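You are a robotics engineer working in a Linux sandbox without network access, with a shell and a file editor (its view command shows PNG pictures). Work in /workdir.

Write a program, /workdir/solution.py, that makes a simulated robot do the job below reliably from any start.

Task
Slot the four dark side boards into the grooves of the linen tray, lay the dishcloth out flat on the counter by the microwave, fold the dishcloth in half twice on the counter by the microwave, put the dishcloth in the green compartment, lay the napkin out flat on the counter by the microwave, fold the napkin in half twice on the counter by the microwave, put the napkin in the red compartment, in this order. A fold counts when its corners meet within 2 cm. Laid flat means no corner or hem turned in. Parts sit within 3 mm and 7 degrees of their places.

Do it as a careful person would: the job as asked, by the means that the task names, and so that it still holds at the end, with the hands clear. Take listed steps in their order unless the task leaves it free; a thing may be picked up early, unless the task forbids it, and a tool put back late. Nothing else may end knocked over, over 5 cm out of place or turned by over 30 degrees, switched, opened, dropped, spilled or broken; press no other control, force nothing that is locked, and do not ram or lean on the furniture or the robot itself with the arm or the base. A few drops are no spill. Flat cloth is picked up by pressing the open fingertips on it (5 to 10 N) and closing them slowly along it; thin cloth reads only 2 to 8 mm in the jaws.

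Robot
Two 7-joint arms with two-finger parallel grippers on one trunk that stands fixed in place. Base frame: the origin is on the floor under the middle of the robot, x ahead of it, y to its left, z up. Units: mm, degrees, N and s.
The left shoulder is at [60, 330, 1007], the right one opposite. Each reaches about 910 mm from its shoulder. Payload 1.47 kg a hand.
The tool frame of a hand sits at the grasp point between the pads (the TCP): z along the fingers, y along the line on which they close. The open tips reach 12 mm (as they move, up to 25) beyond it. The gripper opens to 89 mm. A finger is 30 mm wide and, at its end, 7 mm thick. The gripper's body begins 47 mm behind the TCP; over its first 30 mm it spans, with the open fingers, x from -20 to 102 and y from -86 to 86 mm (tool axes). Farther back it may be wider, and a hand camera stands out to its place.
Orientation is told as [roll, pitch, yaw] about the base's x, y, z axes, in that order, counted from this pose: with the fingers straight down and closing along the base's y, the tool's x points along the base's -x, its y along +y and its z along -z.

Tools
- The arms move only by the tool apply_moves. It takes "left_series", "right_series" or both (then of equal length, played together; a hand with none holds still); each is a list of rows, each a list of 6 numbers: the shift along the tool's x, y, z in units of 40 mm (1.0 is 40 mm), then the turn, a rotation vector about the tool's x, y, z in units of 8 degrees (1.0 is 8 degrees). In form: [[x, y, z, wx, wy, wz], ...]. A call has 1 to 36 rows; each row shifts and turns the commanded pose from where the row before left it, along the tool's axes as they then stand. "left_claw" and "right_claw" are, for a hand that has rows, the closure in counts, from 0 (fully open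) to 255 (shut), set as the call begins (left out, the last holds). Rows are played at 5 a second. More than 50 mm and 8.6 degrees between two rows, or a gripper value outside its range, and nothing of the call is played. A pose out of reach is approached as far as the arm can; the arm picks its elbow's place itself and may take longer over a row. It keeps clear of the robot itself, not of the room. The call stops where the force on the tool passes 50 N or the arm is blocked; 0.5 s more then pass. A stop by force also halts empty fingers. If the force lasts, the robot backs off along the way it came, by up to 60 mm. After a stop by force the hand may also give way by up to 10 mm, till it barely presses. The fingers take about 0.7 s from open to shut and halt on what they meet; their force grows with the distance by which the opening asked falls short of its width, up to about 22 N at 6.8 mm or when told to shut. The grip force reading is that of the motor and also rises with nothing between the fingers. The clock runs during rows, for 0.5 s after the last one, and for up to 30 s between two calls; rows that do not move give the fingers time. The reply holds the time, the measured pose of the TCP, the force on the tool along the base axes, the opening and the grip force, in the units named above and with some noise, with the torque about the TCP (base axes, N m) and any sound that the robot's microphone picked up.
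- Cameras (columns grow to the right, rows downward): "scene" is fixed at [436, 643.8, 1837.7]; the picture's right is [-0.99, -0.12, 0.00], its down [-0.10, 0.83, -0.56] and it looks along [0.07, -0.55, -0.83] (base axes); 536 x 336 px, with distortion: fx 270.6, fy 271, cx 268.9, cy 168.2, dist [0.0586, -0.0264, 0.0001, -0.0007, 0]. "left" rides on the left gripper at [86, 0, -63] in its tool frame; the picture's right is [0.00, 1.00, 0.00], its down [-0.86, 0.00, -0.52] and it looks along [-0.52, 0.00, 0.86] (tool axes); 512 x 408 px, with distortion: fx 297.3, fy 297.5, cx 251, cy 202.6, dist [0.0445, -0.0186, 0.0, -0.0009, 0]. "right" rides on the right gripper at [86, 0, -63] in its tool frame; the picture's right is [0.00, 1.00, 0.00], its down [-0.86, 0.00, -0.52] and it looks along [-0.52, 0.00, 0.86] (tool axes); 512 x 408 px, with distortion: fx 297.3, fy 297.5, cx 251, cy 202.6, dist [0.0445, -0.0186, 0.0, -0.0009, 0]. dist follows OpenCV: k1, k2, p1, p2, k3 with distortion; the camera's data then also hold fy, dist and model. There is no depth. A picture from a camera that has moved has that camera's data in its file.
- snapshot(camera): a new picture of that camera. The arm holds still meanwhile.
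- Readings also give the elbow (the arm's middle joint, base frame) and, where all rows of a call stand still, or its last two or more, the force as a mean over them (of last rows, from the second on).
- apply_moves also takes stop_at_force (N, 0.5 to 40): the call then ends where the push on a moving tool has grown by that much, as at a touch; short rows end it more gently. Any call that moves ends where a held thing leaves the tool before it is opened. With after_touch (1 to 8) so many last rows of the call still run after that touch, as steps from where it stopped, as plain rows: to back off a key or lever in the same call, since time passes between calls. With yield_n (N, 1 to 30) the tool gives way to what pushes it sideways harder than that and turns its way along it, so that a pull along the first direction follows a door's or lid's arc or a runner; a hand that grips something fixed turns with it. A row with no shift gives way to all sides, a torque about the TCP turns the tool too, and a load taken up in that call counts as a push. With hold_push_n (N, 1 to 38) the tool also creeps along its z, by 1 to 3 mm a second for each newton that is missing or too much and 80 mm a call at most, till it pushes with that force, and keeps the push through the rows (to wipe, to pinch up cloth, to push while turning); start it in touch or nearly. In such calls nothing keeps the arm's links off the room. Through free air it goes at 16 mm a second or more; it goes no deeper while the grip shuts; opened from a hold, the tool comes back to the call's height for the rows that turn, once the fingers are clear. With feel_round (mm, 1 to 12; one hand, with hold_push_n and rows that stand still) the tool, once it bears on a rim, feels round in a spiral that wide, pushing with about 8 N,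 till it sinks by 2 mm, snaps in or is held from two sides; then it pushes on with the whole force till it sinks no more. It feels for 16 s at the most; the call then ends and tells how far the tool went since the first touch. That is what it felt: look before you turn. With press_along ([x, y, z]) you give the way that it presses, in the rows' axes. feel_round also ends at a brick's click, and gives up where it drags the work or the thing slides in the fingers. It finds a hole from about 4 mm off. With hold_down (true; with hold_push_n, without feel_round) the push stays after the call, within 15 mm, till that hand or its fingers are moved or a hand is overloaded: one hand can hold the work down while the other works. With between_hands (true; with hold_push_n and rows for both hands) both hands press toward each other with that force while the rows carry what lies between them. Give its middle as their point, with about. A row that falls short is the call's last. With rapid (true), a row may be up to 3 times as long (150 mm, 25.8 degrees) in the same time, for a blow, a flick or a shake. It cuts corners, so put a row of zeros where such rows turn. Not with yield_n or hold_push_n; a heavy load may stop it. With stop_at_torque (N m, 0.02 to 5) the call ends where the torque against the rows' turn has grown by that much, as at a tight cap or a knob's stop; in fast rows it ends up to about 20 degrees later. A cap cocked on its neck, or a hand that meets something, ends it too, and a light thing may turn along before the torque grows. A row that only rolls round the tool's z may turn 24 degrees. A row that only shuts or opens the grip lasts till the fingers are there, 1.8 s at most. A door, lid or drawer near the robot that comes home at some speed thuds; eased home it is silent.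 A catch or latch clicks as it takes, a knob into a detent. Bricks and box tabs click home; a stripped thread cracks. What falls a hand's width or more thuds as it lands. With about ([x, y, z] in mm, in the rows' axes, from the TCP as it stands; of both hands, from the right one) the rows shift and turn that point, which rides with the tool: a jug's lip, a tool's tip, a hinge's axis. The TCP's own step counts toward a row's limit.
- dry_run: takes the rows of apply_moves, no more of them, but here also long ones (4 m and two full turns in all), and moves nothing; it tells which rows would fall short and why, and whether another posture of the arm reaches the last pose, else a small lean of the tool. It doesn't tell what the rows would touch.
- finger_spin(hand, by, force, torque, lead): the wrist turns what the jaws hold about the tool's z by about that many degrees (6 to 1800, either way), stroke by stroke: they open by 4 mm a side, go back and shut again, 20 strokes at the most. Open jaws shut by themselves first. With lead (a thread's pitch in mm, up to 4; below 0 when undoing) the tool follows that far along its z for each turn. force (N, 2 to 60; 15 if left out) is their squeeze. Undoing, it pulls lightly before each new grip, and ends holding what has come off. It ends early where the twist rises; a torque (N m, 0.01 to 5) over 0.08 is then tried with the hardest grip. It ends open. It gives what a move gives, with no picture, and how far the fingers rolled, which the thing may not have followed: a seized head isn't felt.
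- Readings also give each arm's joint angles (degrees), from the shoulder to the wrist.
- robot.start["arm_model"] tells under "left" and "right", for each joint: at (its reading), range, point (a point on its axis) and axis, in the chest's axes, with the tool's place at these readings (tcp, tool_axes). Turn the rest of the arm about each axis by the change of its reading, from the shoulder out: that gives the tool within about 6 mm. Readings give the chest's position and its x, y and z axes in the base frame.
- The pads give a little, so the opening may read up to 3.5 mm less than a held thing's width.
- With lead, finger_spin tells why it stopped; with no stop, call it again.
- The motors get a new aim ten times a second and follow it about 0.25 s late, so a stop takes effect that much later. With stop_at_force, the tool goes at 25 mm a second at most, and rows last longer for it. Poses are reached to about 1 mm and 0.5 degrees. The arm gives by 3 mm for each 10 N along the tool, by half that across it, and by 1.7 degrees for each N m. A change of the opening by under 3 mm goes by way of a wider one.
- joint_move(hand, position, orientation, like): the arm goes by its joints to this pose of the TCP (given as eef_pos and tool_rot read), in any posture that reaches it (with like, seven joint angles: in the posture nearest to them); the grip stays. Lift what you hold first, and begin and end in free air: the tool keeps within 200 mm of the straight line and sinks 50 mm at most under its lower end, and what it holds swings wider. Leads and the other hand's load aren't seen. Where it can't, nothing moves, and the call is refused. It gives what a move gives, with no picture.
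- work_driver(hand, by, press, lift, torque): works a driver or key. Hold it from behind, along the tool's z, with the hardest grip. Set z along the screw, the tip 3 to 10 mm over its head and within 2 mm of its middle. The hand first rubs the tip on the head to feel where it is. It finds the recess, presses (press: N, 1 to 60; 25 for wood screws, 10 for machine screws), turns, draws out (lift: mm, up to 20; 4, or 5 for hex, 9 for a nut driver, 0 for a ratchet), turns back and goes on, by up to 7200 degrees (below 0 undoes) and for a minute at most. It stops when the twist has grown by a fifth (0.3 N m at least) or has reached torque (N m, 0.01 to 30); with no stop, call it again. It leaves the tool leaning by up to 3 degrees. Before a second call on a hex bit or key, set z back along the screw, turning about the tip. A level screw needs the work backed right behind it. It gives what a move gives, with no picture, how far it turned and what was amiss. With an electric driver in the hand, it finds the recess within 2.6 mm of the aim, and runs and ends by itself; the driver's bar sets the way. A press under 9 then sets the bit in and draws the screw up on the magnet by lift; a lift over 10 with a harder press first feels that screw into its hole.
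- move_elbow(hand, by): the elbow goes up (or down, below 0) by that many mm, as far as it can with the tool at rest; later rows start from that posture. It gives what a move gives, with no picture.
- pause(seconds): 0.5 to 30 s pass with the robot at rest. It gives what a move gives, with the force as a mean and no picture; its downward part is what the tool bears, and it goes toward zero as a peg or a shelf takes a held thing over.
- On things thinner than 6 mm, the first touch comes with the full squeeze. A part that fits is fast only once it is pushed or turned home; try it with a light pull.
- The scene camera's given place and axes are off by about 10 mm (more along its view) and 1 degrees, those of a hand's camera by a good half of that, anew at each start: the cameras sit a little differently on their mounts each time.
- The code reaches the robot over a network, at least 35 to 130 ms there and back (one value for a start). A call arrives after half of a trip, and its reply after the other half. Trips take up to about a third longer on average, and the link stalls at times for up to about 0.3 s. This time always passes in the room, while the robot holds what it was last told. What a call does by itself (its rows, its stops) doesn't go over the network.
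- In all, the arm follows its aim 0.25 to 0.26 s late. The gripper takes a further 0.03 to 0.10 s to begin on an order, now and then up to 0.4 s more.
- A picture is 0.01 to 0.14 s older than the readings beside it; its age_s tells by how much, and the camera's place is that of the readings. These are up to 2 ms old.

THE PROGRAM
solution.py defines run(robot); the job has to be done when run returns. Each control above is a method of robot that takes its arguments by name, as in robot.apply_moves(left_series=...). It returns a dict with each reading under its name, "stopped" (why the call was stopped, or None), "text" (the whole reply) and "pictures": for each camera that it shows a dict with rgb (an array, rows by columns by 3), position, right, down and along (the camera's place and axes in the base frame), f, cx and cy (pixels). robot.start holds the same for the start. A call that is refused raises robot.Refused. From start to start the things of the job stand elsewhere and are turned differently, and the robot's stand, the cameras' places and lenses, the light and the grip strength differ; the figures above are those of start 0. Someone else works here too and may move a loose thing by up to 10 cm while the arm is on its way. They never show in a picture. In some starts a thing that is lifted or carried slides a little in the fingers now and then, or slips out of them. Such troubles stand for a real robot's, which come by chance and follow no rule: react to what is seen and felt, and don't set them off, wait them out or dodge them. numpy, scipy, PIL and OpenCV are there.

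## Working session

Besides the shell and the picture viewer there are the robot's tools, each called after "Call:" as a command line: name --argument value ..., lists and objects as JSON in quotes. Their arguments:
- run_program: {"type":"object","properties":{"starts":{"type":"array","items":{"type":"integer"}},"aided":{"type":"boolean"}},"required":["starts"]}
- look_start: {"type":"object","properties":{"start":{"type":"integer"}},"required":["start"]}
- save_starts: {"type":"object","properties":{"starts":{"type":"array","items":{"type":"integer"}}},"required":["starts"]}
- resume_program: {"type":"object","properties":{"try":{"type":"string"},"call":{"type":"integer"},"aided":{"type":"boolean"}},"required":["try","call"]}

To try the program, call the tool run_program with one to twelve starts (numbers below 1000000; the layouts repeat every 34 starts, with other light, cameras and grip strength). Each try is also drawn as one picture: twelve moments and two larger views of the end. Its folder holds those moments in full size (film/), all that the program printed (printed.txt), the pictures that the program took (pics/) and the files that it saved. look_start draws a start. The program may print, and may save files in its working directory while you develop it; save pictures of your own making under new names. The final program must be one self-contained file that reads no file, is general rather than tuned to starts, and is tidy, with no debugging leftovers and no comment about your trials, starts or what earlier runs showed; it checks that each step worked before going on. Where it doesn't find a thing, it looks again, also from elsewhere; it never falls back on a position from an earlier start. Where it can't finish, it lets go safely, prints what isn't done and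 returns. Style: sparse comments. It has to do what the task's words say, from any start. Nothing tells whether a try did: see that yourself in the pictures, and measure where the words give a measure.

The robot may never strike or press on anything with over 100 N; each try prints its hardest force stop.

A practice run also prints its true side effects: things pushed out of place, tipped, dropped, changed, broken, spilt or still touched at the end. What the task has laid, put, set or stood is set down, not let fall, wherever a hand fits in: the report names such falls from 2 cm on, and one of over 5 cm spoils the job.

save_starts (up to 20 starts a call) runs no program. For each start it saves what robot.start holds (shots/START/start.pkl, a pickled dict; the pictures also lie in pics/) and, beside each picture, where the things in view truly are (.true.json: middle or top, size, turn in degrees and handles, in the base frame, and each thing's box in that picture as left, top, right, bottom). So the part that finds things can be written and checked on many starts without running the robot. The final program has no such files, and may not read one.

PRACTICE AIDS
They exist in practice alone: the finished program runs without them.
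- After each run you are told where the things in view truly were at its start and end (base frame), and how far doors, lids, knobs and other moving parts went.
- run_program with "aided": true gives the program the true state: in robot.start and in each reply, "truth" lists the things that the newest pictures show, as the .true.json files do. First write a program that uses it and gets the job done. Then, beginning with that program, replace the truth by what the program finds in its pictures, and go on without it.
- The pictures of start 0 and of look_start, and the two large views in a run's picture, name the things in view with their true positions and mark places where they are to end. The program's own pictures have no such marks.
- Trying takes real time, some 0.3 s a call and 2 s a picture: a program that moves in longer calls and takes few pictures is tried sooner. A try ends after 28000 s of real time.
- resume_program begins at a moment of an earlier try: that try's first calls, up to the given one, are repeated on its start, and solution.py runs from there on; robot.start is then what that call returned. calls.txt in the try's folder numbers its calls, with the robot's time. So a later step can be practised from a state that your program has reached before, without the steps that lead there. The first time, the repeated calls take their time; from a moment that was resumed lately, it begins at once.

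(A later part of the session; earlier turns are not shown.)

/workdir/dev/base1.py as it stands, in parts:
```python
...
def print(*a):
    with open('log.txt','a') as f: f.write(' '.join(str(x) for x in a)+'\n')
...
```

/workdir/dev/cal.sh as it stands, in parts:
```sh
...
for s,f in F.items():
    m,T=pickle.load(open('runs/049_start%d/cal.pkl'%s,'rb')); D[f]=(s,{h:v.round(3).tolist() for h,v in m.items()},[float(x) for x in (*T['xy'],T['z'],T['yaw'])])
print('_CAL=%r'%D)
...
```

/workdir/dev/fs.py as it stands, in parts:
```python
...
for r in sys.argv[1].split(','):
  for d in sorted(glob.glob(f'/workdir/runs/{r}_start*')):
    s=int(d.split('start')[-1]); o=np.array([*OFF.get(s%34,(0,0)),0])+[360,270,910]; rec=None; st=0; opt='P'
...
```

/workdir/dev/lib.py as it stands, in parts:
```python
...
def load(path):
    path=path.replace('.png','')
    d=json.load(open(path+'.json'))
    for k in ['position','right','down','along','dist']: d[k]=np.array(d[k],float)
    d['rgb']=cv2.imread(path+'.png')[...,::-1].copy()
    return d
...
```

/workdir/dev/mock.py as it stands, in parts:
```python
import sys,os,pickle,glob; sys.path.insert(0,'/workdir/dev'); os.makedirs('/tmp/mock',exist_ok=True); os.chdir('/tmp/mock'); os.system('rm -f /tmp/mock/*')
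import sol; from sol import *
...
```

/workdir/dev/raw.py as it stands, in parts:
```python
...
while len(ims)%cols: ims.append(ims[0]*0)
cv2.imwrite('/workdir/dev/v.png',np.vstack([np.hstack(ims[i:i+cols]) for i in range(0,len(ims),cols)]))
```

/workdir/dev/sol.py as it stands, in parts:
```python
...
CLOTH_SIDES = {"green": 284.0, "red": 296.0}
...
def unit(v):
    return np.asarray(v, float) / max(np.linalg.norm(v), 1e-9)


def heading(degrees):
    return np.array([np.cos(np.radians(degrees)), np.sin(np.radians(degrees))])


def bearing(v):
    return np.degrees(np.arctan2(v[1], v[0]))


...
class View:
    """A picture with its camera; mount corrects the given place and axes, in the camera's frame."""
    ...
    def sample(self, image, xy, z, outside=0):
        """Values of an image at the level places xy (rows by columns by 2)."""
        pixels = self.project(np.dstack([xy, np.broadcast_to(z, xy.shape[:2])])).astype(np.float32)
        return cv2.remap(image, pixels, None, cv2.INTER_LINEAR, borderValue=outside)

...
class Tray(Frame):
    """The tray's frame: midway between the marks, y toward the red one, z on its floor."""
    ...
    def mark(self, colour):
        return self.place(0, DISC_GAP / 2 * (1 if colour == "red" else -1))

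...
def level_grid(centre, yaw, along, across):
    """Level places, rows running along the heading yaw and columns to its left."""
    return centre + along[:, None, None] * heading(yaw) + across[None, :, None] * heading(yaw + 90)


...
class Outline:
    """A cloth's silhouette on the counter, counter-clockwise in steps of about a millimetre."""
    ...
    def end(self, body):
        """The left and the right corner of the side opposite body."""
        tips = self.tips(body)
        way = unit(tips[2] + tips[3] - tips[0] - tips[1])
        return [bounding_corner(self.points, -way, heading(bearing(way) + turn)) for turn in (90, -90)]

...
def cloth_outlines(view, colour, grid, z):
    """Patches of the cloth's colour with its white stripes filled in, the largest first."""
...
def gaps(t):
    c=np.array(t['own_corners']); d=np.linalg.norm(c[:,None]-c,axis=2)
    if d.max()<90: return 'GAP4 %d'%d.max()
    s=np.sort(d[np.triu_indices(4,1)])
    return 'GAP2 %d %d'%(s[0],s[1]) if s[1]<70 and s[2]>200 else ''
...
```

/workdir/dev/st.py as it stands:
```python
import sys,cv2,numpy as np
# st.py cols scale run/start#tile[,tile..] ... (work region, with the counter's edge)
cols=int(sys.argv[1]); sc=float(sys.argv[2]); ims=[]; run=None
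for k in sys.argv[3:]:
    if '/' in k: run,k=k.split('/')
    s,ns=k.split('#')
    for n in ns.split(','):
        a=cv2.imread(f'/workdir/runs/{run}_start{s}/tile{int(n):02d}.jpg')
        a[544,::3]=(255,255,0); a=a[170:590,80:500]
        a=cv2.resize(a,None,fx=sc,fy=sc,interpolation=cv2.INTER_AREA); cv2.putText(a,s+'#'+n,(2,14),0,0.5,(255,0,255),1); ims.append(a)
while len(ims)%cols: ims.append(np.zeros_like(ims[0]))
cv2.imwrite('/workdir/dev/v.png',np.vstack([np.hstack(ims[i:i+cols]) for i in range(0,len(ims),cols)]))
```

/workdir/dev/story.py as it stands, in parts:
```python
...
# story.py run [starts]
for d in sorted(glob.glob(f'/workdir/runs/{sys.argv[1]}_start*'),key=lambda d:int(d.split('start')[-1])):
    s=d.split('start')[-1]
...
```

```bash
cd /workdir && for s in 2 7 26 35 37 39; do echo == $s; grep -E "STOP|SHORT|untwisted" runs/052_start$s/log.txt | cut -c1-260; done; for s in 26 39; do grep -B3 "STOP" runs/052_start$s/log.txt | cut -c1-200; done; grep -A14 "see#17" runs/052_start67/log.txt | cut -c1-200
```

```text
== 2
untwisted [109, 19, -121, 78, 20, 90, -6] l t 63.10 rt 216 [534.5, 268.2, 1286.3, 179.7, 22.3, -0.1] F [-0.2, 0.1, 0.1] w 88.70 0.00 q [-4, -8, 11, 79, -1, 86, 7]
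untwisted [-44, -10, 44, 78, 6, 87, 2] l t 96.30 rt 314 [536.6, 270.1, 1284.6, 180.2, 22.2, 0.3] F [0.0, 0.4, 0.5] w 88.90 0.00 q [4, -7, 4, 79, -3, 86, 8]
untwisted [-60, -15, 42, 93, 10, 98, -18] r t 98.20 rt 317 [461.9, -392.7, 1173.8, -180.2, -0.1, -0.2] F [0.6, 0.3, 0.3] w 88.40 0.10 q [-10, -10, 1, 94, 0, 97, -9]
untwisted [-28, -9, 30, 78, 3, 87, 4] l t 155.30 rt 502 [533.5, 271.7, 1288.4, 179.7, 22.1, -0.2] F [-0.3, 0.0, 0.3] w 88.70 0.00 q [4, -7, 4, 78, -2, 87, 7]
untwisted [-53, -13, 37, 91, 8, 99, -15] r t 157.10 rt 504 [461.1, -385.5, 1186.8, -180.3, 0.2, -0.4] F [-0.2, 0.3, 0.5] w 88.30 0.10 q [-8, -10, 0, 91, 0, 98, -7]
STOP 167.40 stopped in row 3 (left hand): the held thing left the tool; the commanded pose is now the measured one
STOP 178.80 stopped in row 3 (left hand): the held thing left the tool; the commanded pose is now the measured one
untwisted [27, 19, 35, 58, -51, 116, 42] l t 184.80 rt 568 [494.4, 66.7, 1235.3, 180.1, 21.6, 31.8] F [-0.1, 0.4, -0.1] w 88.80 0.10 q [44, 17, 10, 58, -43, 112, 39]
untwisted [108, -62, -48, 88, -55, 128, 40] r t 267.00 rt 843 [461.0, -390.8, 1174.2, -179.8, 0.1, 0.1] F [-0.4, -0.2, 0.2] w 88.20 0.00 q [37, -14, -38, 94, -8, 97, -1]
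untwisted [37, -14, -37, 93, -9, 98, 0] r t 287.10 rt 927 [459.5, -389.9, 1176.2, -180.2, -0.1, -0.2] F [-0.3, 0.2, 0.7] w 88.20 0.00 q [-9, -11, 1, 94, 0, 97, -8]
== 7
untwisted [31, 3, -30, 67, 1, 88, 1] l t 79.60 rt 269 [585.4, 313.9, 1287.0, 180.4, 22.1, 0.4] F [0.3, -0.5, -1.1] w 88.90 0.00 q [6, 3, -4, 67, -1, 88, 2]
untwisted [-60, 9, 72, 66, -12, 90, 8] l t 143.00 rt 482 [585.0, 318.1, 1289.5, 179.8, 21.8, 0.0] F [0.1, 0.7, 0.1] w 88.70 0.10 q [-3, 4, 5, 66, -1, 89, 2]
untwisted [-49, -14, 33, 95, 8, 96, -16] r t 144.60 rt 485 [459.8, -391.9, 1169.4, -179.9, -0.0, 0.1] F [-0.1, -0.1, 0.1] w 89.00 0.00 q [-11, -11, 2, 95, 0, 96, -9]
SHORT [707.0, 320.0, 960.0, 180.0, 0.0, 0.0] l t 174.50 rt 560 [708.8, 321.3, 1043.0, 179.9, 1.1, -0.2] F [-0.2, 0.9, -1.0] w 39.80 0.10 q [-21, 48, 53, 46, -37, 97, 14]
SHORT [449.0, 319.0, 964.0, -180.0, 34.0, 2.0] r t 174.50 rt 560 [448.5, 300.8, 1052.1, -179.8, 35.6, 6.0] F [0.2, 0.4, 0.0] w 39.90 0.00 q [49, 46, 38, 52, -60, 76, 83]
STOP 174.50 the left hand fell short
untwisted [-63, 26, 100, 64, -38, 97, 21] l t 187.60 rt 576 [581.6, 313.0, 1292.6, 179.9, 21.8, 0.1] F [0.1, 0.3, -0.2] w 88.60 0.00 q [1, 3, 2, 66, -1, 90, 2]
untwisted [31, -13, -33, 93, -8, 98, -3] r t 227.90 rt 704 [456.7, -398.0, 1181.1, -179.9, 0.4, -0.2] F [-0.1, 0.2, 1.2] w 88.50 0.10 q [-9, -11, 0, 93, 0, 97, -10]
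untwisted [-33, -21, 31, 86, 11, 89, 0] l t 243.20 rt 735 [476.8, 260.7, 1293.7, 179.8, 22.3, 0.1] F [0.9, -0.1, 0.0] w 88.60 0.10 q [4, -17, 6, 87, -2, 88, 9]
== 26
untwisted [50, -17, -47, 93, -12, 99, 3] r t 124.60 rt 362 [459.5, -388.2, 1178.5, -180.0, 0.1, 0.2] F [0.1, -0.1, -0.2] w 89.00 0.00 q [-3, -11, -4, 93, -1, 97, -8]
untwisted [80, -14, -56, 77, -20, 90, 19] l t 222.80 rt 693 [537.0, 270.6, 1287.1, 180.2, 22.0, -0.1] F [-0.4, 0.3, -0.8] w 88.70 0.10 q [5, -6, 3, 78, -3, 87, 8]
untwisted [-27, -7, 31, 77, 2, 87, 5] l t 277.50 rt 874 [537.6, 271.3, 1287.0, 180.2, 21.9, -0.0] F [-0.5, 0.4, 0.8] w 88.80 0.00 q [1, -6, 6, 78, -2, 87, 8]
untwisted [-97, 38, 123, 92, -33, 108, 22] r t 281.20 rt 877 [455.6, -390.0, 1175.7, -179.9, 0.4, 0.2] F [-0.5, 0.5, -0.1] w 88.80 0.10 q [21, -13, -25, 95, -5, 97, -4]
untwisted [29, 24, 36, 52, -55, 119, 42] l t 308.80 rt 937 [502.7, 57.6, 1233.8, 180.0, 21.8, 32.2] F [-0.1, 0.3, 0.3] w 89.00 0.00 q [43, 21, 11, 54, -45, 114, 38]
STOP 329.80 stopped in row 16 (left hand): the arm was blocked (arm near the other arm); the commanded pose is now the measured one
untwisted [60, -21, -52, 93, -17, 100, 7] r t 343.80 rt 1040 [460.0, -389.7, 1175.9, -179.9, 0.0, -0.2] F [0.0, 0.6, -0.9] w 88.70 0.00 q [-3, -11, -4, 94, -1, 97, -8]
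== 35
untwisted [-52, -11, 51, 76, 8, 88, 1] l t 125.70 rt 372 [534.4, 269.1, 1293.1, 179.7, 22.2, 0.6] F [-0.1, -0.4, 0.4] w 88.40 0.10 q [4, -6, 5, 76, -3, 88, 8]
untwisted [-59, -13, 42, 91, 8, 99, -17] r t 160.20 rt 489 [464.6, -392.8, 1182.5, -179.9, -0.1, -0.1] F [0.6, -0.3, 0.5] w 88.30 0.20 q [-8, -9, 0, 91, 0, 98, -9]
STOP 185.10 stopped in row 3 (left hand): the held thing left the tool; the commanded pose is now the measured one
untwisted [-55, -12, 38, 90, 7, 99, -16] r t 334.70 rt 974 [464.0, -400.0, 1185.0, -179.8, -0.2, -0.3] F [0.1, -0.1, 0.5] w 88.70 0.10 q [-8, -9, -1, 90, 0, 99, -10]
untwisted [26, 24, 44, 54, -58, 120, 44] l t 364.00 rt 1046 [493.9, 51.3, 1231.2, 179.9, 22.1, 32.2] F [-0.1, 0.6, 0.3] w 88.80 0.00 q [44, 20, 11, 55, -44, 114, 40]
== 37
untwisted [-47, -13, 31, 93, 7, 98, -15] r t 181.00 rt 575 [456.3, -394.4, 1181.6, -180.3, 0.1, -0.4] F [0.3, 0.5, -0.7] w 88.70 0.00 q [-9, -11, 0, 93, 0, 98, -9]
untwisted [14, 20, 39, 60, -53, 110, 36] l t 210.50 rt 652 [556.5, 125.1, 1232.4, 180.2, 21.9, 32.0] F [-0.7, -0.1, -0.3] w 88.90 0.10 q [39, 17, 2, 61, -40, 104, 32]
untwisted [-35, -21, 32, 86, 12, 89, -1] l t 253.40 rt 777 [481.4, 263.1, 1293.4, 179.9, 22.5, 0.1] F [-0.3, 0.1, 0.1] w 88.50 0.10 q [5, -16, 4, 86, -3, 88, 10]
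untwisted [28, -11, -31, 92, -6, 98, -3] r t 254.90 rt 779 [464.4, -391.1, 1179.9, -179.8, 0.0, -0.1] F [-0.2, -0.2, 0.1] w 89.10 0.10 q [-8, -10, 0, 92, 0, 98, -9]
SHORT [659.0, 153.0, 935.0, 180.0, 0.0, 0.0] l t 258.70 rt 785 [660.3, 175.1, 1106.6, 180.3, 1.9, -0.9] F [-0.1, -0.5, 0.6] w 0.00 20.50 q [10, 35, 8, 46, -4, 98, 16]
SHORT [429.0, 161.0, 935.0, -180.0, 0.0, 0.0] r t 258.70 rt 785 [427.8, 168.0, 1108.6, -179.9, 2.4, 3.3] F [-0.5, -0.5, 0.0] w 0.10 23.10 q [36, 34, 33, 52, -18, 94, 61]
STOP 258.70 the left hand fell short
== 39
untwisted [29, -13, -31, 94, -7, 98, -2] r t 5.50 rt 5 [459.2, -390.2, 1177.1, -180.1, 0.1, -0.2] F [-0.3, 0.1, -0.3] w 88.90 0.10 q [-9, -11, 1, 94, 0, 97, -8]
untwisted [-90, 43, 123, 90, -38, 112, 26] r t 110.50 rt 317 [458.3, -389.9, 1179.8, -179.8, -0.0, 0.1] F [-0.2, -1.3, 0.8] w 88.40 0.00 q [22, -12, -25, 93, -5, 98, -4]
untwisted [-57, -35, 73, 84, -4, 94, 16] l t 142.00 rt 392 [452.6, 116.2, 1229.0, 180.3, 22.3, 32.2] F [-0.2, 0.1, 0.3] w 88.60 0.10 q [26, 1, 24, 81, -40, 106, 42]
STOP 161.30 stopped in row 9 (left hand): the arm was blocked (arm near the other arm); the commanded pose is now the measured one
untwisted [-53, -23, 35, 88, 20, 90, -13] l t 173.60 rt 490 [487.0, 323.5, 1286.0, 180.6, 22.1, -0.2] F [-0.1, 0.1, 0.2] w 88.70 0.00 q [2, -17, 0, 88, 0, 87, 2]
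untwisted [60, -21, -52, 93, -16, 100, 7] r t 175.60 rt 493 [460.1, -388.0, 1176.4, -180.1, -0.3, -0.2] F [0.1, -0.5, 0.6] w 88.90 0.00 q [-4, -10, -4, 93, -1, 97, -7]
untwisted [-116, 25, 141, 86, -24, 92, 19] l t 254.10 rt 766 [487.3, 321.0, 1291.7, 180.3, 21.8, 0.2] F [1.1, 0.0, 0.4] w 89.00 0.10 q [12, -16, -7, 86, -4, 88, 4]
untwisted [12, 2, 40, 79, -40, 108, 42] l t 280.70 rt 829 [451.1, 112.0, 1235.2, 180.3, 22.2, 31.9] F [0.3, 0.5, 0.0] w 88.80 0.00 q [12, 2, 40, 79, -40, 108, 42]
  ends [[529.8, 402.4], [557.5, 118.8]]
shut l t 323.30 rt 978 [533.9, 385.5, 935.9, 275.8, 0.4, -0.2] F [-1.8, -0.3, 7.6] w 2.20 18.10 q [8, 3, -15, 119, 1, 58, 88]
shut r t 323.30 rt 978 [555.9, 136.5, 935.9, -84.3, 0.3, 0.0] F [1.3, 0.7, 6.4] w 2.10 14.80 q [43, 48, 0, 51, 0, 80, -52]
STOP 329.80 stopped in row 16 (left hand): the arm was blocked (arm near the other arm); the commanded pose is now the measured one
  ends [[500.7, 455.5], [490.5, 179.7]]
shut l t 151.80 rt 420 [501.3, 438.6, 936.2, 268.1, 0.6, 0.3] F [-1.1, 0.0, 10.0] w 2.20 12.80 q [3, -1, -17, 124, -1, 57, 75]
shut r t 151.80 rt 420 [490.7, 199.0, 936.2, -92.1, 0.4, 0.1] F [0.1, -0.1, 5.9] w 2.50 27.90 q [50, 49, 2, 51, -2, 80, -36]
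STOP 161.30 stopped in row 9 (left hand): the arm was blocked (arm near the other arm); the commanded pose is now the measured one
see#17 t 373.40 82157 [[398, 226, 911], [690, 228, 916], [693, 517, 911], [401, 507, 914]] 0.98 920 
  flat? 287 [282.0, 286.0] dent 5 [6, 2, 2, 3]
untwisted [-35, -3, 72, 84, -36, 97, 32] l t 377.10 rt 1184 [503.0, 174.1, 1227.8, 179.9, 21.9, 32.1] F [0.2, -0.7, 0.0] w 88.80 0.00 q [-8, -1, 46, 84, -39, 98, 33]
  height 1 1 -1.95
  height 1 -1 1.32
  height -1 1 -0.77
  height -1 -1 -1.71
NOTE A 4
  ends [[686.9, 372.4], [403.1, 373.9]]
shut l t 387.60 rt 1211 [668.0, 373.0, 935.7, 179.8, 0.5, -0.1] F [-1.2, 0.6, 6.1] w 2.00 18.40 q [-38, 37, 47, 83, -28, 72, 12]
shut r t 387.60 rt 1211 [411.5, 372.1, 939.8, -160.4, 29.5, 10.9] F [0.6, 0.5, 6.2] w 2.00 16.50 q [65, 58, 11, 43, -37, 62, 62]
see#18 t 406.10 44632 [[342, 274, 872], [608, 311, 911], [635, 329, 911], [343, 333, 911]] 0.54 931 
  folded? [165.0, 301.0] 0.90
crease l t 414.30 rt 1288 [611.9, 176.1, 936.1, 179.9, 0.3, 0.2] F [-0.7, 0.6, 3.0] w 0.00 21.60 q [-28, 32, 56, 94, -28, 69, 34]
crease r t 414.30 rt 1288 [380.0, 174.3, 935.7, -179.8, 0.0, 0.0] F [-0.5, 1.4, 2.1] w 0.00 22.70 q [37, 28, 26, 87, -13, 68, 65]
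```

```bash
cd /workdir && cat > dev/hs.py <<'E'
import sys,glob,pickle,numpy as np,os
sys.path.insert(0,'/workdir/dev'); os.chdir('/tmp')
from sol import *
rows=[]
for d in sorted(glob.glob(f'/workdir/runs/{sys.argv[1]}_start*')):
    K=[pickle.load(open(f,'rb')) for f in sorted(glob.glob(d+'/k*.pkl'))]
    for a,b in zip(K,K[1:]):
        if b['kind']!='side': continue
        V=[View(k['picture'],k['mount']) for k in (a,b)]; C=np.array(a['truth']['own_corners'])
        for c in C:
            if c[2]>915:
                g=level_grid(c[:2],0,np.arange(40,-40,-.5),np.arange(40,-40,-.5))
                t=[v.sample(v.rgb,g,912).copy() for v in V]
                for im in t: cv2.circle(im,(80,80),2,(255,255,0),-1)
                im=np.vstack(t); cv2.putText(im,'%s z%d'%(d.split('start')[-1],c[2]-910),(2,14),0,0.5,(0,0,255),2); rows.append(im)
n=6
while len(rows)%n: rows.append(rows[0]*0)
cv2.imwrite('/workdir/dev/v.png',np.vstack([np.hstack(rows[i:i+n]) for i in range(0,len(rows),n)])[...,::-1])
E
python3 dev/hs.py 052; grep -h -A4 "height 1 1" runs/052_start{26,39,22,48}/log.txt | awk '{printf "%s ", $NF; if ($1=="NOTE") print ""}'
```

```text
5.03 -1.61 1.14 -1.81 -4 
-- 0.71 3.58 -3.76 0.06 -1 
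-- 6.50 -2.75 6.76 0.50 -3 
-- -1.69 0.57 -2.90 -0.20 0 
-- 1.37 -2.92 -4.30 -1.56 -7 
-- -0.66 5.59 -5.08 -1.82 3 
-- -0.45 -0.87 -3.77 -2.77 -1 
-- 0.35 5.15 -4.12 -4.73 5 
```

View /workdir/dev/v.png

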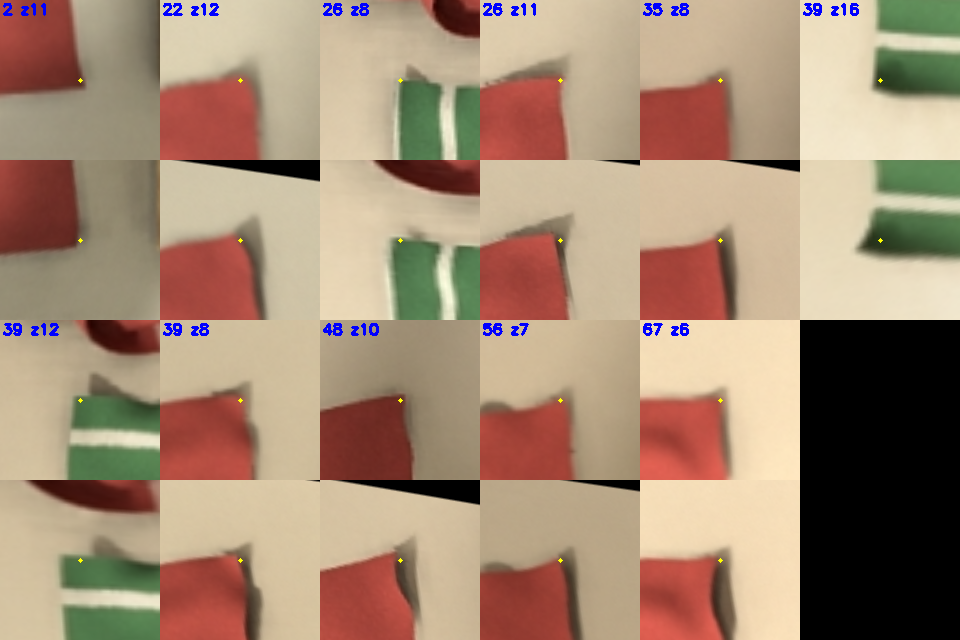

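```bash
cd /workdir && grep -A12 "see#6" runs/052_start56/log.txt | grep -v height| cut -c1-170; grep -h taut runs/052_start*/log.txt | awk '{print $2,$3,$4,$5,$6,$7,$8,$9}' | sort | tr -d ' ' | tr '\n' ' '; python3 dev/st.py 4 0.5 052/56#5,6,7 052/37#10 051/35#5,6 052/67#17,18
```

```text
see#6 t 145.50 75230 [[693, 133, 911], [413, 131, 911], [399, 410, 911], [681, 404, 911]] 0.98 921 
  flat? 274 [278.0, 264.0] dent 4 [2, 4, 1, 6]
untwisted [17, 23, 52, 57, -59, 120, 44] l t 149.10 rt 437 [499.6, 68.8, 1234.3, 179.9, 22.0, 31.9] F [-0.6, 0.3, -0.7] w 88.70 0.00 q [43, 17, 10, 59, -43, 112, 39]
NOTE P -1
  ends [[536.4, 405.6], [549.1, 136.2]]
shut l t 163.50 rt 480 [538.2, 387.7, 936.4, 272.8, 0.3, 0.1] F [-2.1, -0.2, 7.4] w 2.60 7.40 q [9, 4, -16, 118, 1, 58, 85]
shut r t 163.50 rt 480 [548.7, 154.8, 936.2, -87.2, 0.4, 0.2] F [-1.1, 0.9, 6.7] w 2.70 13.40 q [34, 53, 24, 46, -20, 84, -41]
see#7 t 183.90 37692 [[334, 280, 903], [356, 285, 912], [635, 274, 914], [614, 283, 921]] 0.50 932 GAP2 23 24
  folded? [138.0, 294.0] 0.93
202.53[3.6,2.1][[0.0,-3.0,0.0],[1.0,2.0, 206.76[3.3,2.5][[0.0,-2.0,1.0],[-0.0,2.0, 214.18[3.6,2.7][[0.0,-2.0,0.0],[0.0,2.0, 216.53[3.7,3.0][[0.0,-2.0,-0.0],[-1.0,2.0, 227.51[2.2,3.1][[1.0,-2.0,1.0],[0.0,2.0, 242.70[2.6,1.8][[-0.0,-2.0,-0.0],[-1.0,2.0, 258.20[2.6,2.8][[-0.0,-1.0,0.0],[1.0,1.0, 271.83[3.0,2.6][[1.0,-1.0,0.0],[-0.0,2.0, 281.74[3.8,9.5][[1.0,-2.0,0.0],[0.0,2.0, 283.69[2.6,3.0][[0.0,-3.0,0.0],[-0.0,2.0, 285.36[2.4,3.6][[0.0,-2.0,-1.0],[0.0,2.0, 287.42[2.6,2.6][[0.0,-2.0,-0.0],[-0.0,2.0, 290.06[2.2,2.1][[-1.0,-2.0,1.0],[0.0,3.0, 291.12[2.7,2.0][[0.0,-2.0,-0.0],[0.0,2.0, 291.46[2.1,1.5][[-0.0,-2.0,-0.0],[0.0,3.0, 291.86[2.5,2.1][[-1.0,-1.0,1.0],[1.0,3.0, 300.21[2.7,2.8][[-0.0,-2.0,0.0],[1.0,3.0, 300.61[2.8,2.8][[-0.0,-1.0,1.0],[-0.0,3.0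, 301.16[2.9,2.6][[0.0,-2.0,0.0],[0.0,2.0, 301.74[1.8,8.7][[-0.0,-2.0,-0.0],[1.0,1.0, 302.00[1.9,2.7][[0.0,0.0,-0.0],[0.0,0.0, 302.00[10.0,2.7][[-0.0,-0.0,0.0],[-0.0,0.0, 302.00[2.0,2.5][[1.0,-2.0,-0.0],[-1.0,1.0, 302.00[2.3,3.2][[0.0,0.0,-0.0],[0.0,1.0, 302.00[2.4,2.4][[0.0,-0.0,-0.0],[-0.0,0.0, 302.00[2.4,2.4][[0.0,-0.0,0.0],[-0.0,-0.0, 302.00[2.7,2.7][[0.0,-1.0,0.0],[-0.0,2.0, 302.00[2.7,3.0][[-0.0,-1.0,-0.0],[-1.0,1.0, 302.00[2.8,2.4][[-0.0,-3.0,0.0],[0.0,2.0, 302.00[3.0,2.8][[-1.0,-1.0,-0.0],[0.0,1.0, 302.00[3.4,2.9][[-0.0,-1.0,0.0],[-0.0,1.0, 302.00[3.8,2.9][[-1.0,0.0,-1.0],[0.0,0.0, 302.00[7.8,2.2][[-1.0,-0.0,-1.0],[-1.0,1.0, 303.28[2.2,9.6][[-0.0,-2.0,-0.0],[0.0,2.0, 307.79[2.7,1.5][[-0.0,-2.0,0.0],[1.0,2.0, 313.63[2.5,2.1][[-0.0,-2.0,-0.0],[-0.0,3.0, 314.00[2.0,2.5][[-1.0,0.0,-1.0],[-0.0,-0.0, 
```

View /workdir/dev/v.png

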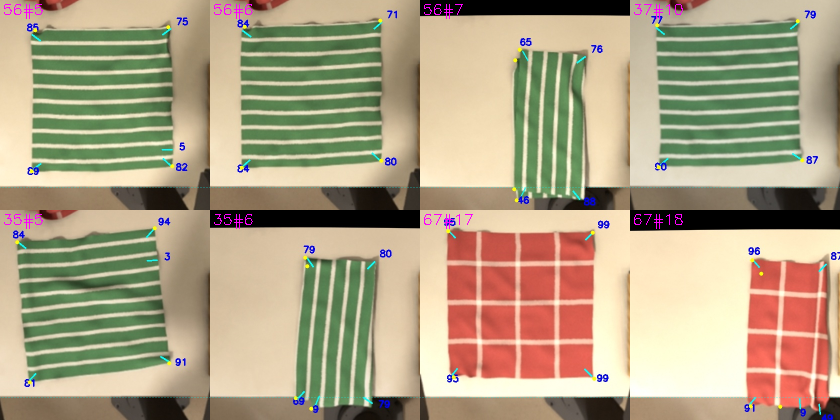

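```bash
cd /workdir && cat dev/raw.py | head -20; python3 dev/raw.py 052 3 39:shut:0 39:lifted:0 39:laid:0 22:shut:0 22:lifted:0 22:shut:1; grep "  w " runs/052_start39/log.txt | cut -c1-140
```

```text
# raw.py run cols start:kind:index ... : raw crops round the true corners
import sys,glob,pickle; sys.path.insert(0,'/workdir/dev')
from sol import *
run=sys.argv[1]; cols=int(sys.argv[2]); ims=[]
for k in sys.argv[3:]:
    s,kind,n=k.split(':'); D=[d for d in (pickle.load(open(f,'rb')) for f in sorted(glob.glob(f'/workdir/runs/{run}_start{s}/k*.pkl'))) if d['kind']==kind]
    d=next(d for d in D if d['tile']==int(n)) if kind=='see' else D[int(n)]
    v=View(d['picture'],d['mount']); c=np.array(d['truth']['own_corners']); m=c[np.argmin(np.linalg.norm(c-v.origin,axis=1))]; px=v.project(c); p=v.project(m); r=45*297/np.linalg.norm(m-v.origin); z=125/r
    im=cv2.warpAffine(v.rgb[...,::-1],np.array([[z,0,125-z*p[0]],[0,z,125-z*p[1]]]),(250,250),flags=cv2.INTER_CUBIC)
    for i,q in enumerate((px-p)*z+125): cv2.circle(im,tuple(map(int,q)),2,(0,255,255),-1); cv2.putText(im,str(i),(int(q[0])+3,int(q[1])),0,.4,(255,255,0))
    cv2.putText(im,k,(2,12),0,0.45,(255,0,255),1); ims.append(im); print(k,c.astype(int).tolist())
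while len(ims)%cols: ims.append(ims[0]*0)
cv2.imwrite('/workdir/dev/v.png',np.vstack([np.hstack(ims[i:i+cols]) for i in range(0,len(ims),cols)]))
39:shut:0 [[300, 286, 934], [302, 279, 929], [584, 285, 911], [582, 287, 911]]
39:lifted:0 [[244, 293, 1050], [245, 285, 1046], [458, 292, 911], [456, 293, 911]]
39:laid:0 [[356, 305, 945], [358, 298, 941], [348, 304, 914], [346, 300, 914]]
22:shut:0 [[345, 273, 933], [347, 278, 931], [620, 285, 918], [617, 282, 915]]
22:lifted:0 [[292, 285, 1054], [293, 290, 1050], [492, 296, 918], [489, 292, 915]]
22:shut:1 [[343, 268, 936], [344, 272, 935], [351, 280, 921], [349, 278, 924]]
  w shut [[300, 286, 934], [302, 279, 929], [584, 285, 911], [582, 287, 911]] [1.9, 2.7] [[1, 0, 8], [0, 0, 3]] [3, 2]
  w lifted [[244, 293, 1050], [245, 285, 1046], [458, 292, 911], [456, 293, 911]] [1.9, 2.0] [[0, 0, -1], [1, 0, 0]] [3, 1]
  w laid [[356, 305, 945], [358, 298, 941], [348, 304, 914], [346, 300, 914]] [1.9, 2.0] [[0, 0, -1], [1, 0, 0]] [2, 2]
  w shut [[300, 302, 932], [300, 295, 931], [300, 296, 929], [301, 294, 927]] [4.4, 4.4] [[0, 0, 6], [1, 0, 4]] [1, 2]
  w laid [[405, 75, 978], [405, 67, 977], [405, 68, 975], [405, 66, 973]] [2.8, 3.7] [[0, 0, 0], [0, 0, 0]] [2, 3]
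```

View /workdir/dev/v.png

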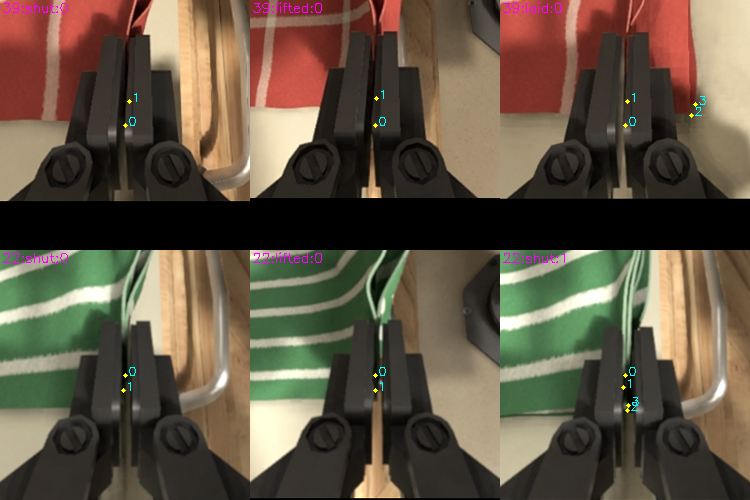

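```bash
cd /workdir && cat > dev/strip.py <<'E'
import sys,glob,pickle,numpy as np,os
sys.path.insert(0,'/workdir/dev'); os.chdir('/tmp')
from sol import *
R=[]
for r in sys.argv[1].split(','):
  for d in sorted(glob.glob(f'/workdir/runs/{r}_start*')):
    K=[pickle.load(open(f,'rb')) for f in sorted(glob.glob(d+'/k*.pkl'))]; K=[k for k in K if k['kind']=='see']
    for a,k in zip(K,K[1:]):
        n=int(sys.argv[2])
        if not k['truth'] or k['folds']!=n or a['folds']!=1: continue
        o=Outline(k['extra'],True,np.zeros((1,2))); s=CLOTH_SIDES[k['colour']]; C=np.array(k['truth']['own_corners'])
        D=np.sort(np.linalg.norm(C[:,None,:2]-C[:,:2],axis=2)[np.triu_indices(4,1)]); g=D[1] if n==1 else D[-1]
        nl,nr=o.end((1,0)); fr,fl=o.end((-1,0)); ax=unit(fl+fr-nl-nr); lf=heading(bearing(ax)+90)
        sides=np.sort(cv2.minAreaRect(o.polygon)[1])
        R.append((k['colour'][0],int(g),d.split('/')[-1][1:].replace('_start','/'),'sk',int((fl-fr)@ax),int((nl-nr)@ax),'w',int((fl-fr)@lf-s/2),int((nl-nr)@lf-s/2),'l',int((fl-nl)@ax-s/n),int((fr-nr)@ax-s/n),'box',(sides-[s/2,s/n]).astype(int).tolist(),round(o.area/sides.prod(),2)))
for r in sorted(R): print(*r)
E
python3 dev/strip.py 049,051,052 1; echo; python3 dev/strip.py 049,051,052 2
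```

```text
g 3 49/39 sk -1 3 w -1 0 l -2 1 box [0, 1] 0.95
g 3 49/39 sk 0 1 w -1 0 l -3 0 box [0, 1] 0.95
g 3 49/39 sk 0 2 w -1 0 l -2 0 box [0, 1] 0.96
g 3 49/39 sk 0 3 w -1 0 l -3 0 box [0, 1] 0.95
g 3 49/39 sk 0 3 w -1 1 l -3 0 box [1, 2] 0.95
g 3 49/39 sk 0 3 w -1 1 l -2 1 box [1, 1] 0.95
g 3 49/39 sk 0 3 w -1 1 l -2 1 box [1, 1] 0.95
g 3 49/39 sk 0 3 w 0 0 l -2 1 box [0, 1] 0.95
g 4 49/15 sk 0 1 w -1 0 l -4 -2 box [0, -1] 0.96
g 4 49/15 sk 0 1 w 0 0 l -4 -2 box [0, 0] 0.95
g 4 49/39 sk -1 4 w -1 1 l -3 2 box [1, 2] 0.95
g 4 49/39 sk 0 2 w -1 1 l -3 0 box [1, 1] 0.95
g 5 49/15 sk -1 1 w 0 0 l -5 -2 box [1, -1] 0.96
g 5 49/15 sk -1 1 w 0 1 l -4 -2 box [1, -1] 0.96
g 5 49/15 sk 0 2 w -1 0 l -4 -1 box [1, 0] 0.95
g 5 49/39 sk 0 3 w -1 1 l -3 1 box [1, 1] 0.95
g 6 52/26 sk -2 0 w 0 -1 l -3 0 box [0, 0] 0.97
g 6 52/34 sk 0 0 w -1 2 l -1 -1 box [2, 0] 0.95
g 6 52/48 sk -2 0 w 0 -1 l -3 -1 box [2, -1] 0.95
g 7 49/2 sk 0 -4 w -3 -6 l 7 1 box [0, 7] 0.95
g 7 49/2 sk 0 0 w -5 -7 l -1 -2 box [-3, 1] 0.95
g 7 49/2 sk 1 2 w -5 -7 l -2 -2 box [-3, 0] 0.95
g 7 49/22 sk 2 3 w -2 -4 l -3 -2 box [-1, 0] 0.97
g 7 49/22 sk 2 4 w -3 -3 l -3 -1 box [-2, 1] 0.96
g 7 49/22 sk 2 4 w -2 -2 l -3 -1 box [-1, 0] 0.96
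g 7 49/22 sk 2 4 w -1 -3 l -3 -1 box [-1, 0] 0.96
g 7 49/22 sk 2 4 w -1 -2 l -3 -1 box [0, 0] 0.96
g 7 49/22 sk 2 4 w 0 -3 l -3 -1 box [0, 0] 0.96
g 7 49/22 sk 2 5 w -2 -3 l -3 0 box [-1, 1] 0.96
g 7 49/22 sk 2 5 w -1 -3 l -3 0 box [0, 1] 0.96
g 7 49/22 sk 2 5 w -1 -2 l -3 0 box [-1, 1] 0.96
g 7 49/26 sk -3 0 w -2 0 l -5 -1 box [0, 0] 0.96
g 7 49/26 sk -3 0 w -1 -2 l -4 -1 box [1, 0] 0.96
g 7 49/26 sk -3 0 w -1 -1 l -4 -1 box [0, 0] 0.96
g 7 49/26 sk -3 0 w -1 -1 l -4 -1 box [1, -1] 0.96
g 7 49/26 sk -3 0 w -1 0 l -4 -2 box [1, 0] 0.96
g 7 49/26 sk -3 0 w 0 -2 l -5 -2 box [1, 0] 0.96
g 7 49/26 sk -3 0 w 0 -1 l -4 -1 box [0, 0] 0.96
g 7 49/26 sk -3 0 w 0 -1 l -4 -1 box [1, 0] 0.96
g 7 49/26 sk -3 1 w -1 -1 l -5 0 box [0, 0] 0.96
g 7 49/26 sk -3 1 w -1 -1 l -5 0 box [0, 0] 0.96
g 7 49/26 sk -3 1 w -1 0 l -5 0 box [0, -1] 0.96
g 7 49/26 sk -3 1 w 0 0 l -5 -1 box [1, -1] 0.96
g 7 49/26 sk -3 1 w 0 0 l -5 -1 box [2, 0] 0.96
g 7 49/26 sk -2 0 w -2 -1 l -5 -2 box [0, -1] 0.96
g 7 49/26 sk -2 0 w -1 -1 l -4 -2 box [0, -1] 0.96
g 7 49/26 sk -2 0 w -1 -1 l -4 -2 box [0, 0] 0.96
g 7 49/26 sk -2 0 w -1 -1 l -3 -1 box [1, 0] 0.96
g 7 49/26 sk -2 0 w -1 0 l -4 -1 box [1, -1] 0.96
g 7 49/26 sk -2 0 w 0 -1 l -5 -2 box [1, 0] 0.96
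g 7 49/26 sk -2 0 w 0 -1 l -4 -2 box [1, -1] 0.96
g 7 49/26 sk -2 0 w 0 0 l -5 -1 box [2, 0] 0.96
g 7 49/26 sk -2 1 w -1 -1 l -5 -1 box [1, 0] 0.95
g 7 49/26 sk -2 1 w -1 -1 l -4 0 box [1, 0] 0.96
g 7 49/26 sk -2 1 w -1 0 l -5 -1 box [1, 0] 0.96
g 7 49/26 sk -2 1 w 0 0 l -5 -1 box [1, -1] 0.96
g 7 49/26 sk -2 1 w 0 0 l -5 0 box [2, 0] 0.95
g 7 49/26 sk -1 0 w -1 0 l -4 -2 box [1, -1] 0.96
g 7 49/26 sk -1 1 w -1 -1 l -5 -2 box [1, -1] 0.96
g 7 49/34 sk 0 7 w -6 -8 l -3 3 box [-4, 3] 0.95
g 7 49/34 sk 0 7 w -5 -8 l -3 3 box [-4, 3] 0.95
g 7 49/34 sk 0 7 w -5 -8 l -3 3 box [-4, 3] 0.95
g 7 49/34 sk 1 5 w -6 -8 l -3 1 box [-5, 2] 0.95
g 7 49/34 sk 1 6 w -5 -8 l -3 2 box [-4, 3] 0.95
g 8 49/26 sk -2 0 w -1 -1 l -4 -1 box [1, -1] 0.96
g 8 49/26 sk -2 1 w -1 -1 l -5 -1 box [0, -1] 0.96
g 8 52/15 sk 0 -4 w -5 -7 l 1 -2 box [-4, 2] 0.95
g 8 52/2 sk -2 0 w 0 0 l -3 -1 box [1, 0] 0.96
g 9 52/67 sk 0 -3 w -6 -4 l 4 0 box [-2, 4] 0.95
g 10 52/22 sk 2 -3 w -6 -6 l 2 -4 box [-4, 2] 0.95
g 10 52/7 sk 0 -7 w -5 -7 l 4 -3 box [-2, 5] 0.95
g 14 49/7 sk 4 -6 w 0 -2 l 9 -2 box [4, 8] 0.9
g 14 49/7 sk 4 -5 w 0 -1 l 9 -1 box [4, 8] 0.91
g 14 49/7 sk 4 -5 w 0 -1 l 9 0 box [4, 9] 0.91
g 14 49/7 sk 5 -4 w 0 -1 l 9 0 box [3, 9] 0.91
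g 14 49/7 sk 5 -4 w 0 -1 l 9 0 box [4, 9] 0.9
g 27 52/56 sk 7 -8 w -6 -10 l 9 -6 box [0, 9] 0.91
g 36 51/35 sk 2 5 w -3 11 l -2 0 box [11, 9] 0.86
r 3 52/48 sk 4 -2 w -11 -9 l -4 -10 box [-6, -3] 0.95
r 4 51/2 sk -2 7 w -2 0 l -6 3 box [1, 3] 0.94
r 4 51/22 sk 0 4 w -2 -1 l -5 -1 box [0, -1] 0.95
r 5 49/37 sk 0 0 w -5 -1 l -17 -17 box [-1, -16] 0.96
r 5 51/56 sk -2 2 w -3 -1 l -5 0 box [0, 0] 0.96
r 7 49/35 sk 0 2 w -10 -10 l -4 -2 box [-6, -1] 0.95
r 7 49/35 sk 0 2 w -10 -10 l -4 -2 box [-6, -1] 0.95
r 7 49/35 sk 0 2 w -10 -10 l -4 -2 box [-6, -1] 0.95
r 7 49/35 sk 0 3 w -10 -10 l -4 -1 box [-6, 0] 0.95
r 7 49/37 sk -3 -2 w -5 -3 l -29 -28 box [-2, -25] 0.95
r 8 49/35 sk 0 0 w -10 -9 l -4 -5 box [-6, -3] 0.95
r 8 49/37 sk -1 -6 w -5 -4 l -21 -26 box [0, -20] 0.94
r 8 51/37 sk 0 2 w -3 0 l -5 -1 box [0, -1] 0.95
r 8 51/39 sk -4 0 w -4 0 l -3 1 box [1, 1] 0.95
r 9 51/34 sk 0 3 w -6 0 l -5 -1 box [0, 0] 0.95
r 9 51/7 sk -3 0 w -4 -1 l -5 -1 box [1, 0] 0.95
r 10 51/15 sk 0 1 w -2 -1 l -4 -2 box [0, 0] 0.95
r 11 52/39 sk -1 0 w -2 -2 l -4 -3 box [0, -2] 0.97
r 16 51/26 sk 0 4 w 0 -1 l -11 -6 box [1, -4] 0.95
r 23 49/48 sk -2 -4 w -5 0 l -3 -4 box [0, -1] 0.95
r 24 49/48 sk -3 -5 w -5 -1 l -3 -5 box [0, -1] 0.95
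r 24 49/48 sk -2 -5 w -5 0 l -2 -5 box [0, -1] 0.95
r 24 49/48 sk -2 -4 w -5 0 l -3 -5 box [0, -1] 0.96
r 24 49/48 sk -2 -1 w -5 0 l -2 -1 box [0, -1] 0.95
r 26 49/22 sk -1 6 w -2 -3 l -14 -6 box [1, -6] 0.93
r 26 49/22 sk 0 8 w -2 -3 l -14 -6 box [1, -6] 0.93
r 26 49/22 sk 0 8 w -2 -2 l -14 -5 box [0, -5] 0.94

g 6 52/48 sk -2 -2 w 3 0 l -8 -8 box [-8, 3] 0.95
g 6 52/67 sk 1 -1 w -1 -4 l 1 -2 box [-1, 1] 0.94
g 7 52/26 sk 0 0 w 3 1 l -5 -6 box [-5, 3] 0.96
g 8 49/2 sk 0 0 w -1 -6 l 1 2 box [-1, 2] 0.95
g 8 49/22 sk 4 3 w 3 -2 l -9 -10 box [-9, 3] 0.93
g 8 49/39 sk 0 1 w 5 3 l -2 -1 box [-1, 5] 0.95
g 11 49/34 sk 0 1 w -3 -8 l -1 0 box [-3, 1] 0.95
g 17 52/22 sk 0 -6 w -1 -4 l 0 -5 box [-1, 1] 0.94
g 20 49/15 sk -2 0 w 6 -1 l -7 -5 box [-5, 6] 0.94
g 22 49/7 sk -7 -7 w 5 0 l -6 -6 box [-6, 9] 0.91
g 26 52/56 sk 1 -3 w -4 -11 l 6 1 box [-4, 7] 0.91
g 75 51/35 sk 6 4 w 23 29 l -3 -4 box [7, 29] 0.88
r 5 49/35 sk 0 -3 w -4 -9 l -13 -17 box [-13, -5] 0.94
r 6 51/2 sk -1 1 w 0 -4 l -3 0 box [0, 0] 0.94
r 7 51/22 sk 0 1 w 1 -2 l -3 -1 box [0, 1] 0.95
r 8 52/39 sk -1 2 w 1 -1 l -3 0 box [0, 1] 0.95
r 9 51/7 sk 0 0 w 0 -2 l -2 -1 box [-1, 0] 0.97
r 13 49/37 sk 0 -10 w 0 -1 l -8 -18 box [-8, 1] 0.91
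r 13 51/39 sk 1 1 w 0 -4 l 0 0 box [0, 0] 0.96
r 15 49/48 sk 0 0 w 2 -4 l -1 -1 box [-1, 2] 0.93
r 15 51/56 sk 0 0 w 2 -2 l 0 1 box [1, 2] 0.95
r 26 51/37 sk -1 1 w 0 -2 l -3 -1 box [-1, 0] 0.96
r 164 51/34 sk 8 12 w 0 7 l -4 0 box [8, 8] 0.92
r 180 49/22 sk 19 22 w 31 45 l -5 -1 box [24, 48] 0.8
r 184 51/26 sk 17 26 w 17 40 l -3 6 box [31, 41] 0.78
r 208 51/15 sk 14 15 w 22 37 l -5 -4 box [19, 38] 0.82
```

```bash
cd /workdir && cat > dev/fin.py <<'E'
import sys,glob,pickle,numpy as np,os
sys.path.insert(0,'/workdir/dev'); os.chdir('/tmp')
from sol import *
R=[]; ims=[]
for r in sys.argv[1].split(','):
  for d in sorted(glob.glob(f'/workdir/runs/{r}_start*')):
    T=pickle.load(open(d+'/cal.pkl','rb'))[1]; T=Tray(*T['xy'],T['z'],T['yaw'])
    for f in sorted(glob.glob(d+'/k*.pkl')):
        k=pickle.load(open(f,'rb'))
        if k['kind']!='final' or not k['truth']: continue
        v=View(k['picture'],k['mount']); s=CLOTH_SIDES[k['colour']]; C=np.array(k['truth']['own_corners']); m=T.mark(k['colour'])
        g=level_grid(m,T.yaw,np.arange(-130.,130),np.arange(-130.,130)); o=cloth_outlines(v,k['colour'],g,T.z+6)[0]
        G=int(np.linalg.norm(C[:,None]-C,axis=2).max()); sides=np.sort(cv2.minAreaRect(o.polygon)[1])
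        im=v.sample(v.rgb,g[::-1,::-1],T.z+6)[20:-20,20:-20].copy(); cv2.polylines(im,[np.rint(109-(o.points-m)[:,::-1]).astype(np.int32)],True,(255,255,0))
        cv2.putText(im,'%s G%d'%(d.split('/')[-1][1:].replace('_start','/'),G),(2,14),0,0.5,(0,255,255),2); cv2.putText(im,'%.2f %d %d'%(o.area/sides.prod(),*(sides-s/2)),(2,214),0,0.55,(0,255,255),2); ims.append((G,len(ims),cv2.resize(im,(170,170))))
ims=[i[2] for i in sorted(ims)]; n=7
while len(ims)%n: ims.append(ims[0]*0)
cv2.imwrite('/workdir/dev/v.png',np.vstack([np.hstack(ims[i:i+n]) for i in range(0,len(ims),n)])[...,::-1])
E
python3 dev/fin.py 049,051,052
```

```text
(no output)
```

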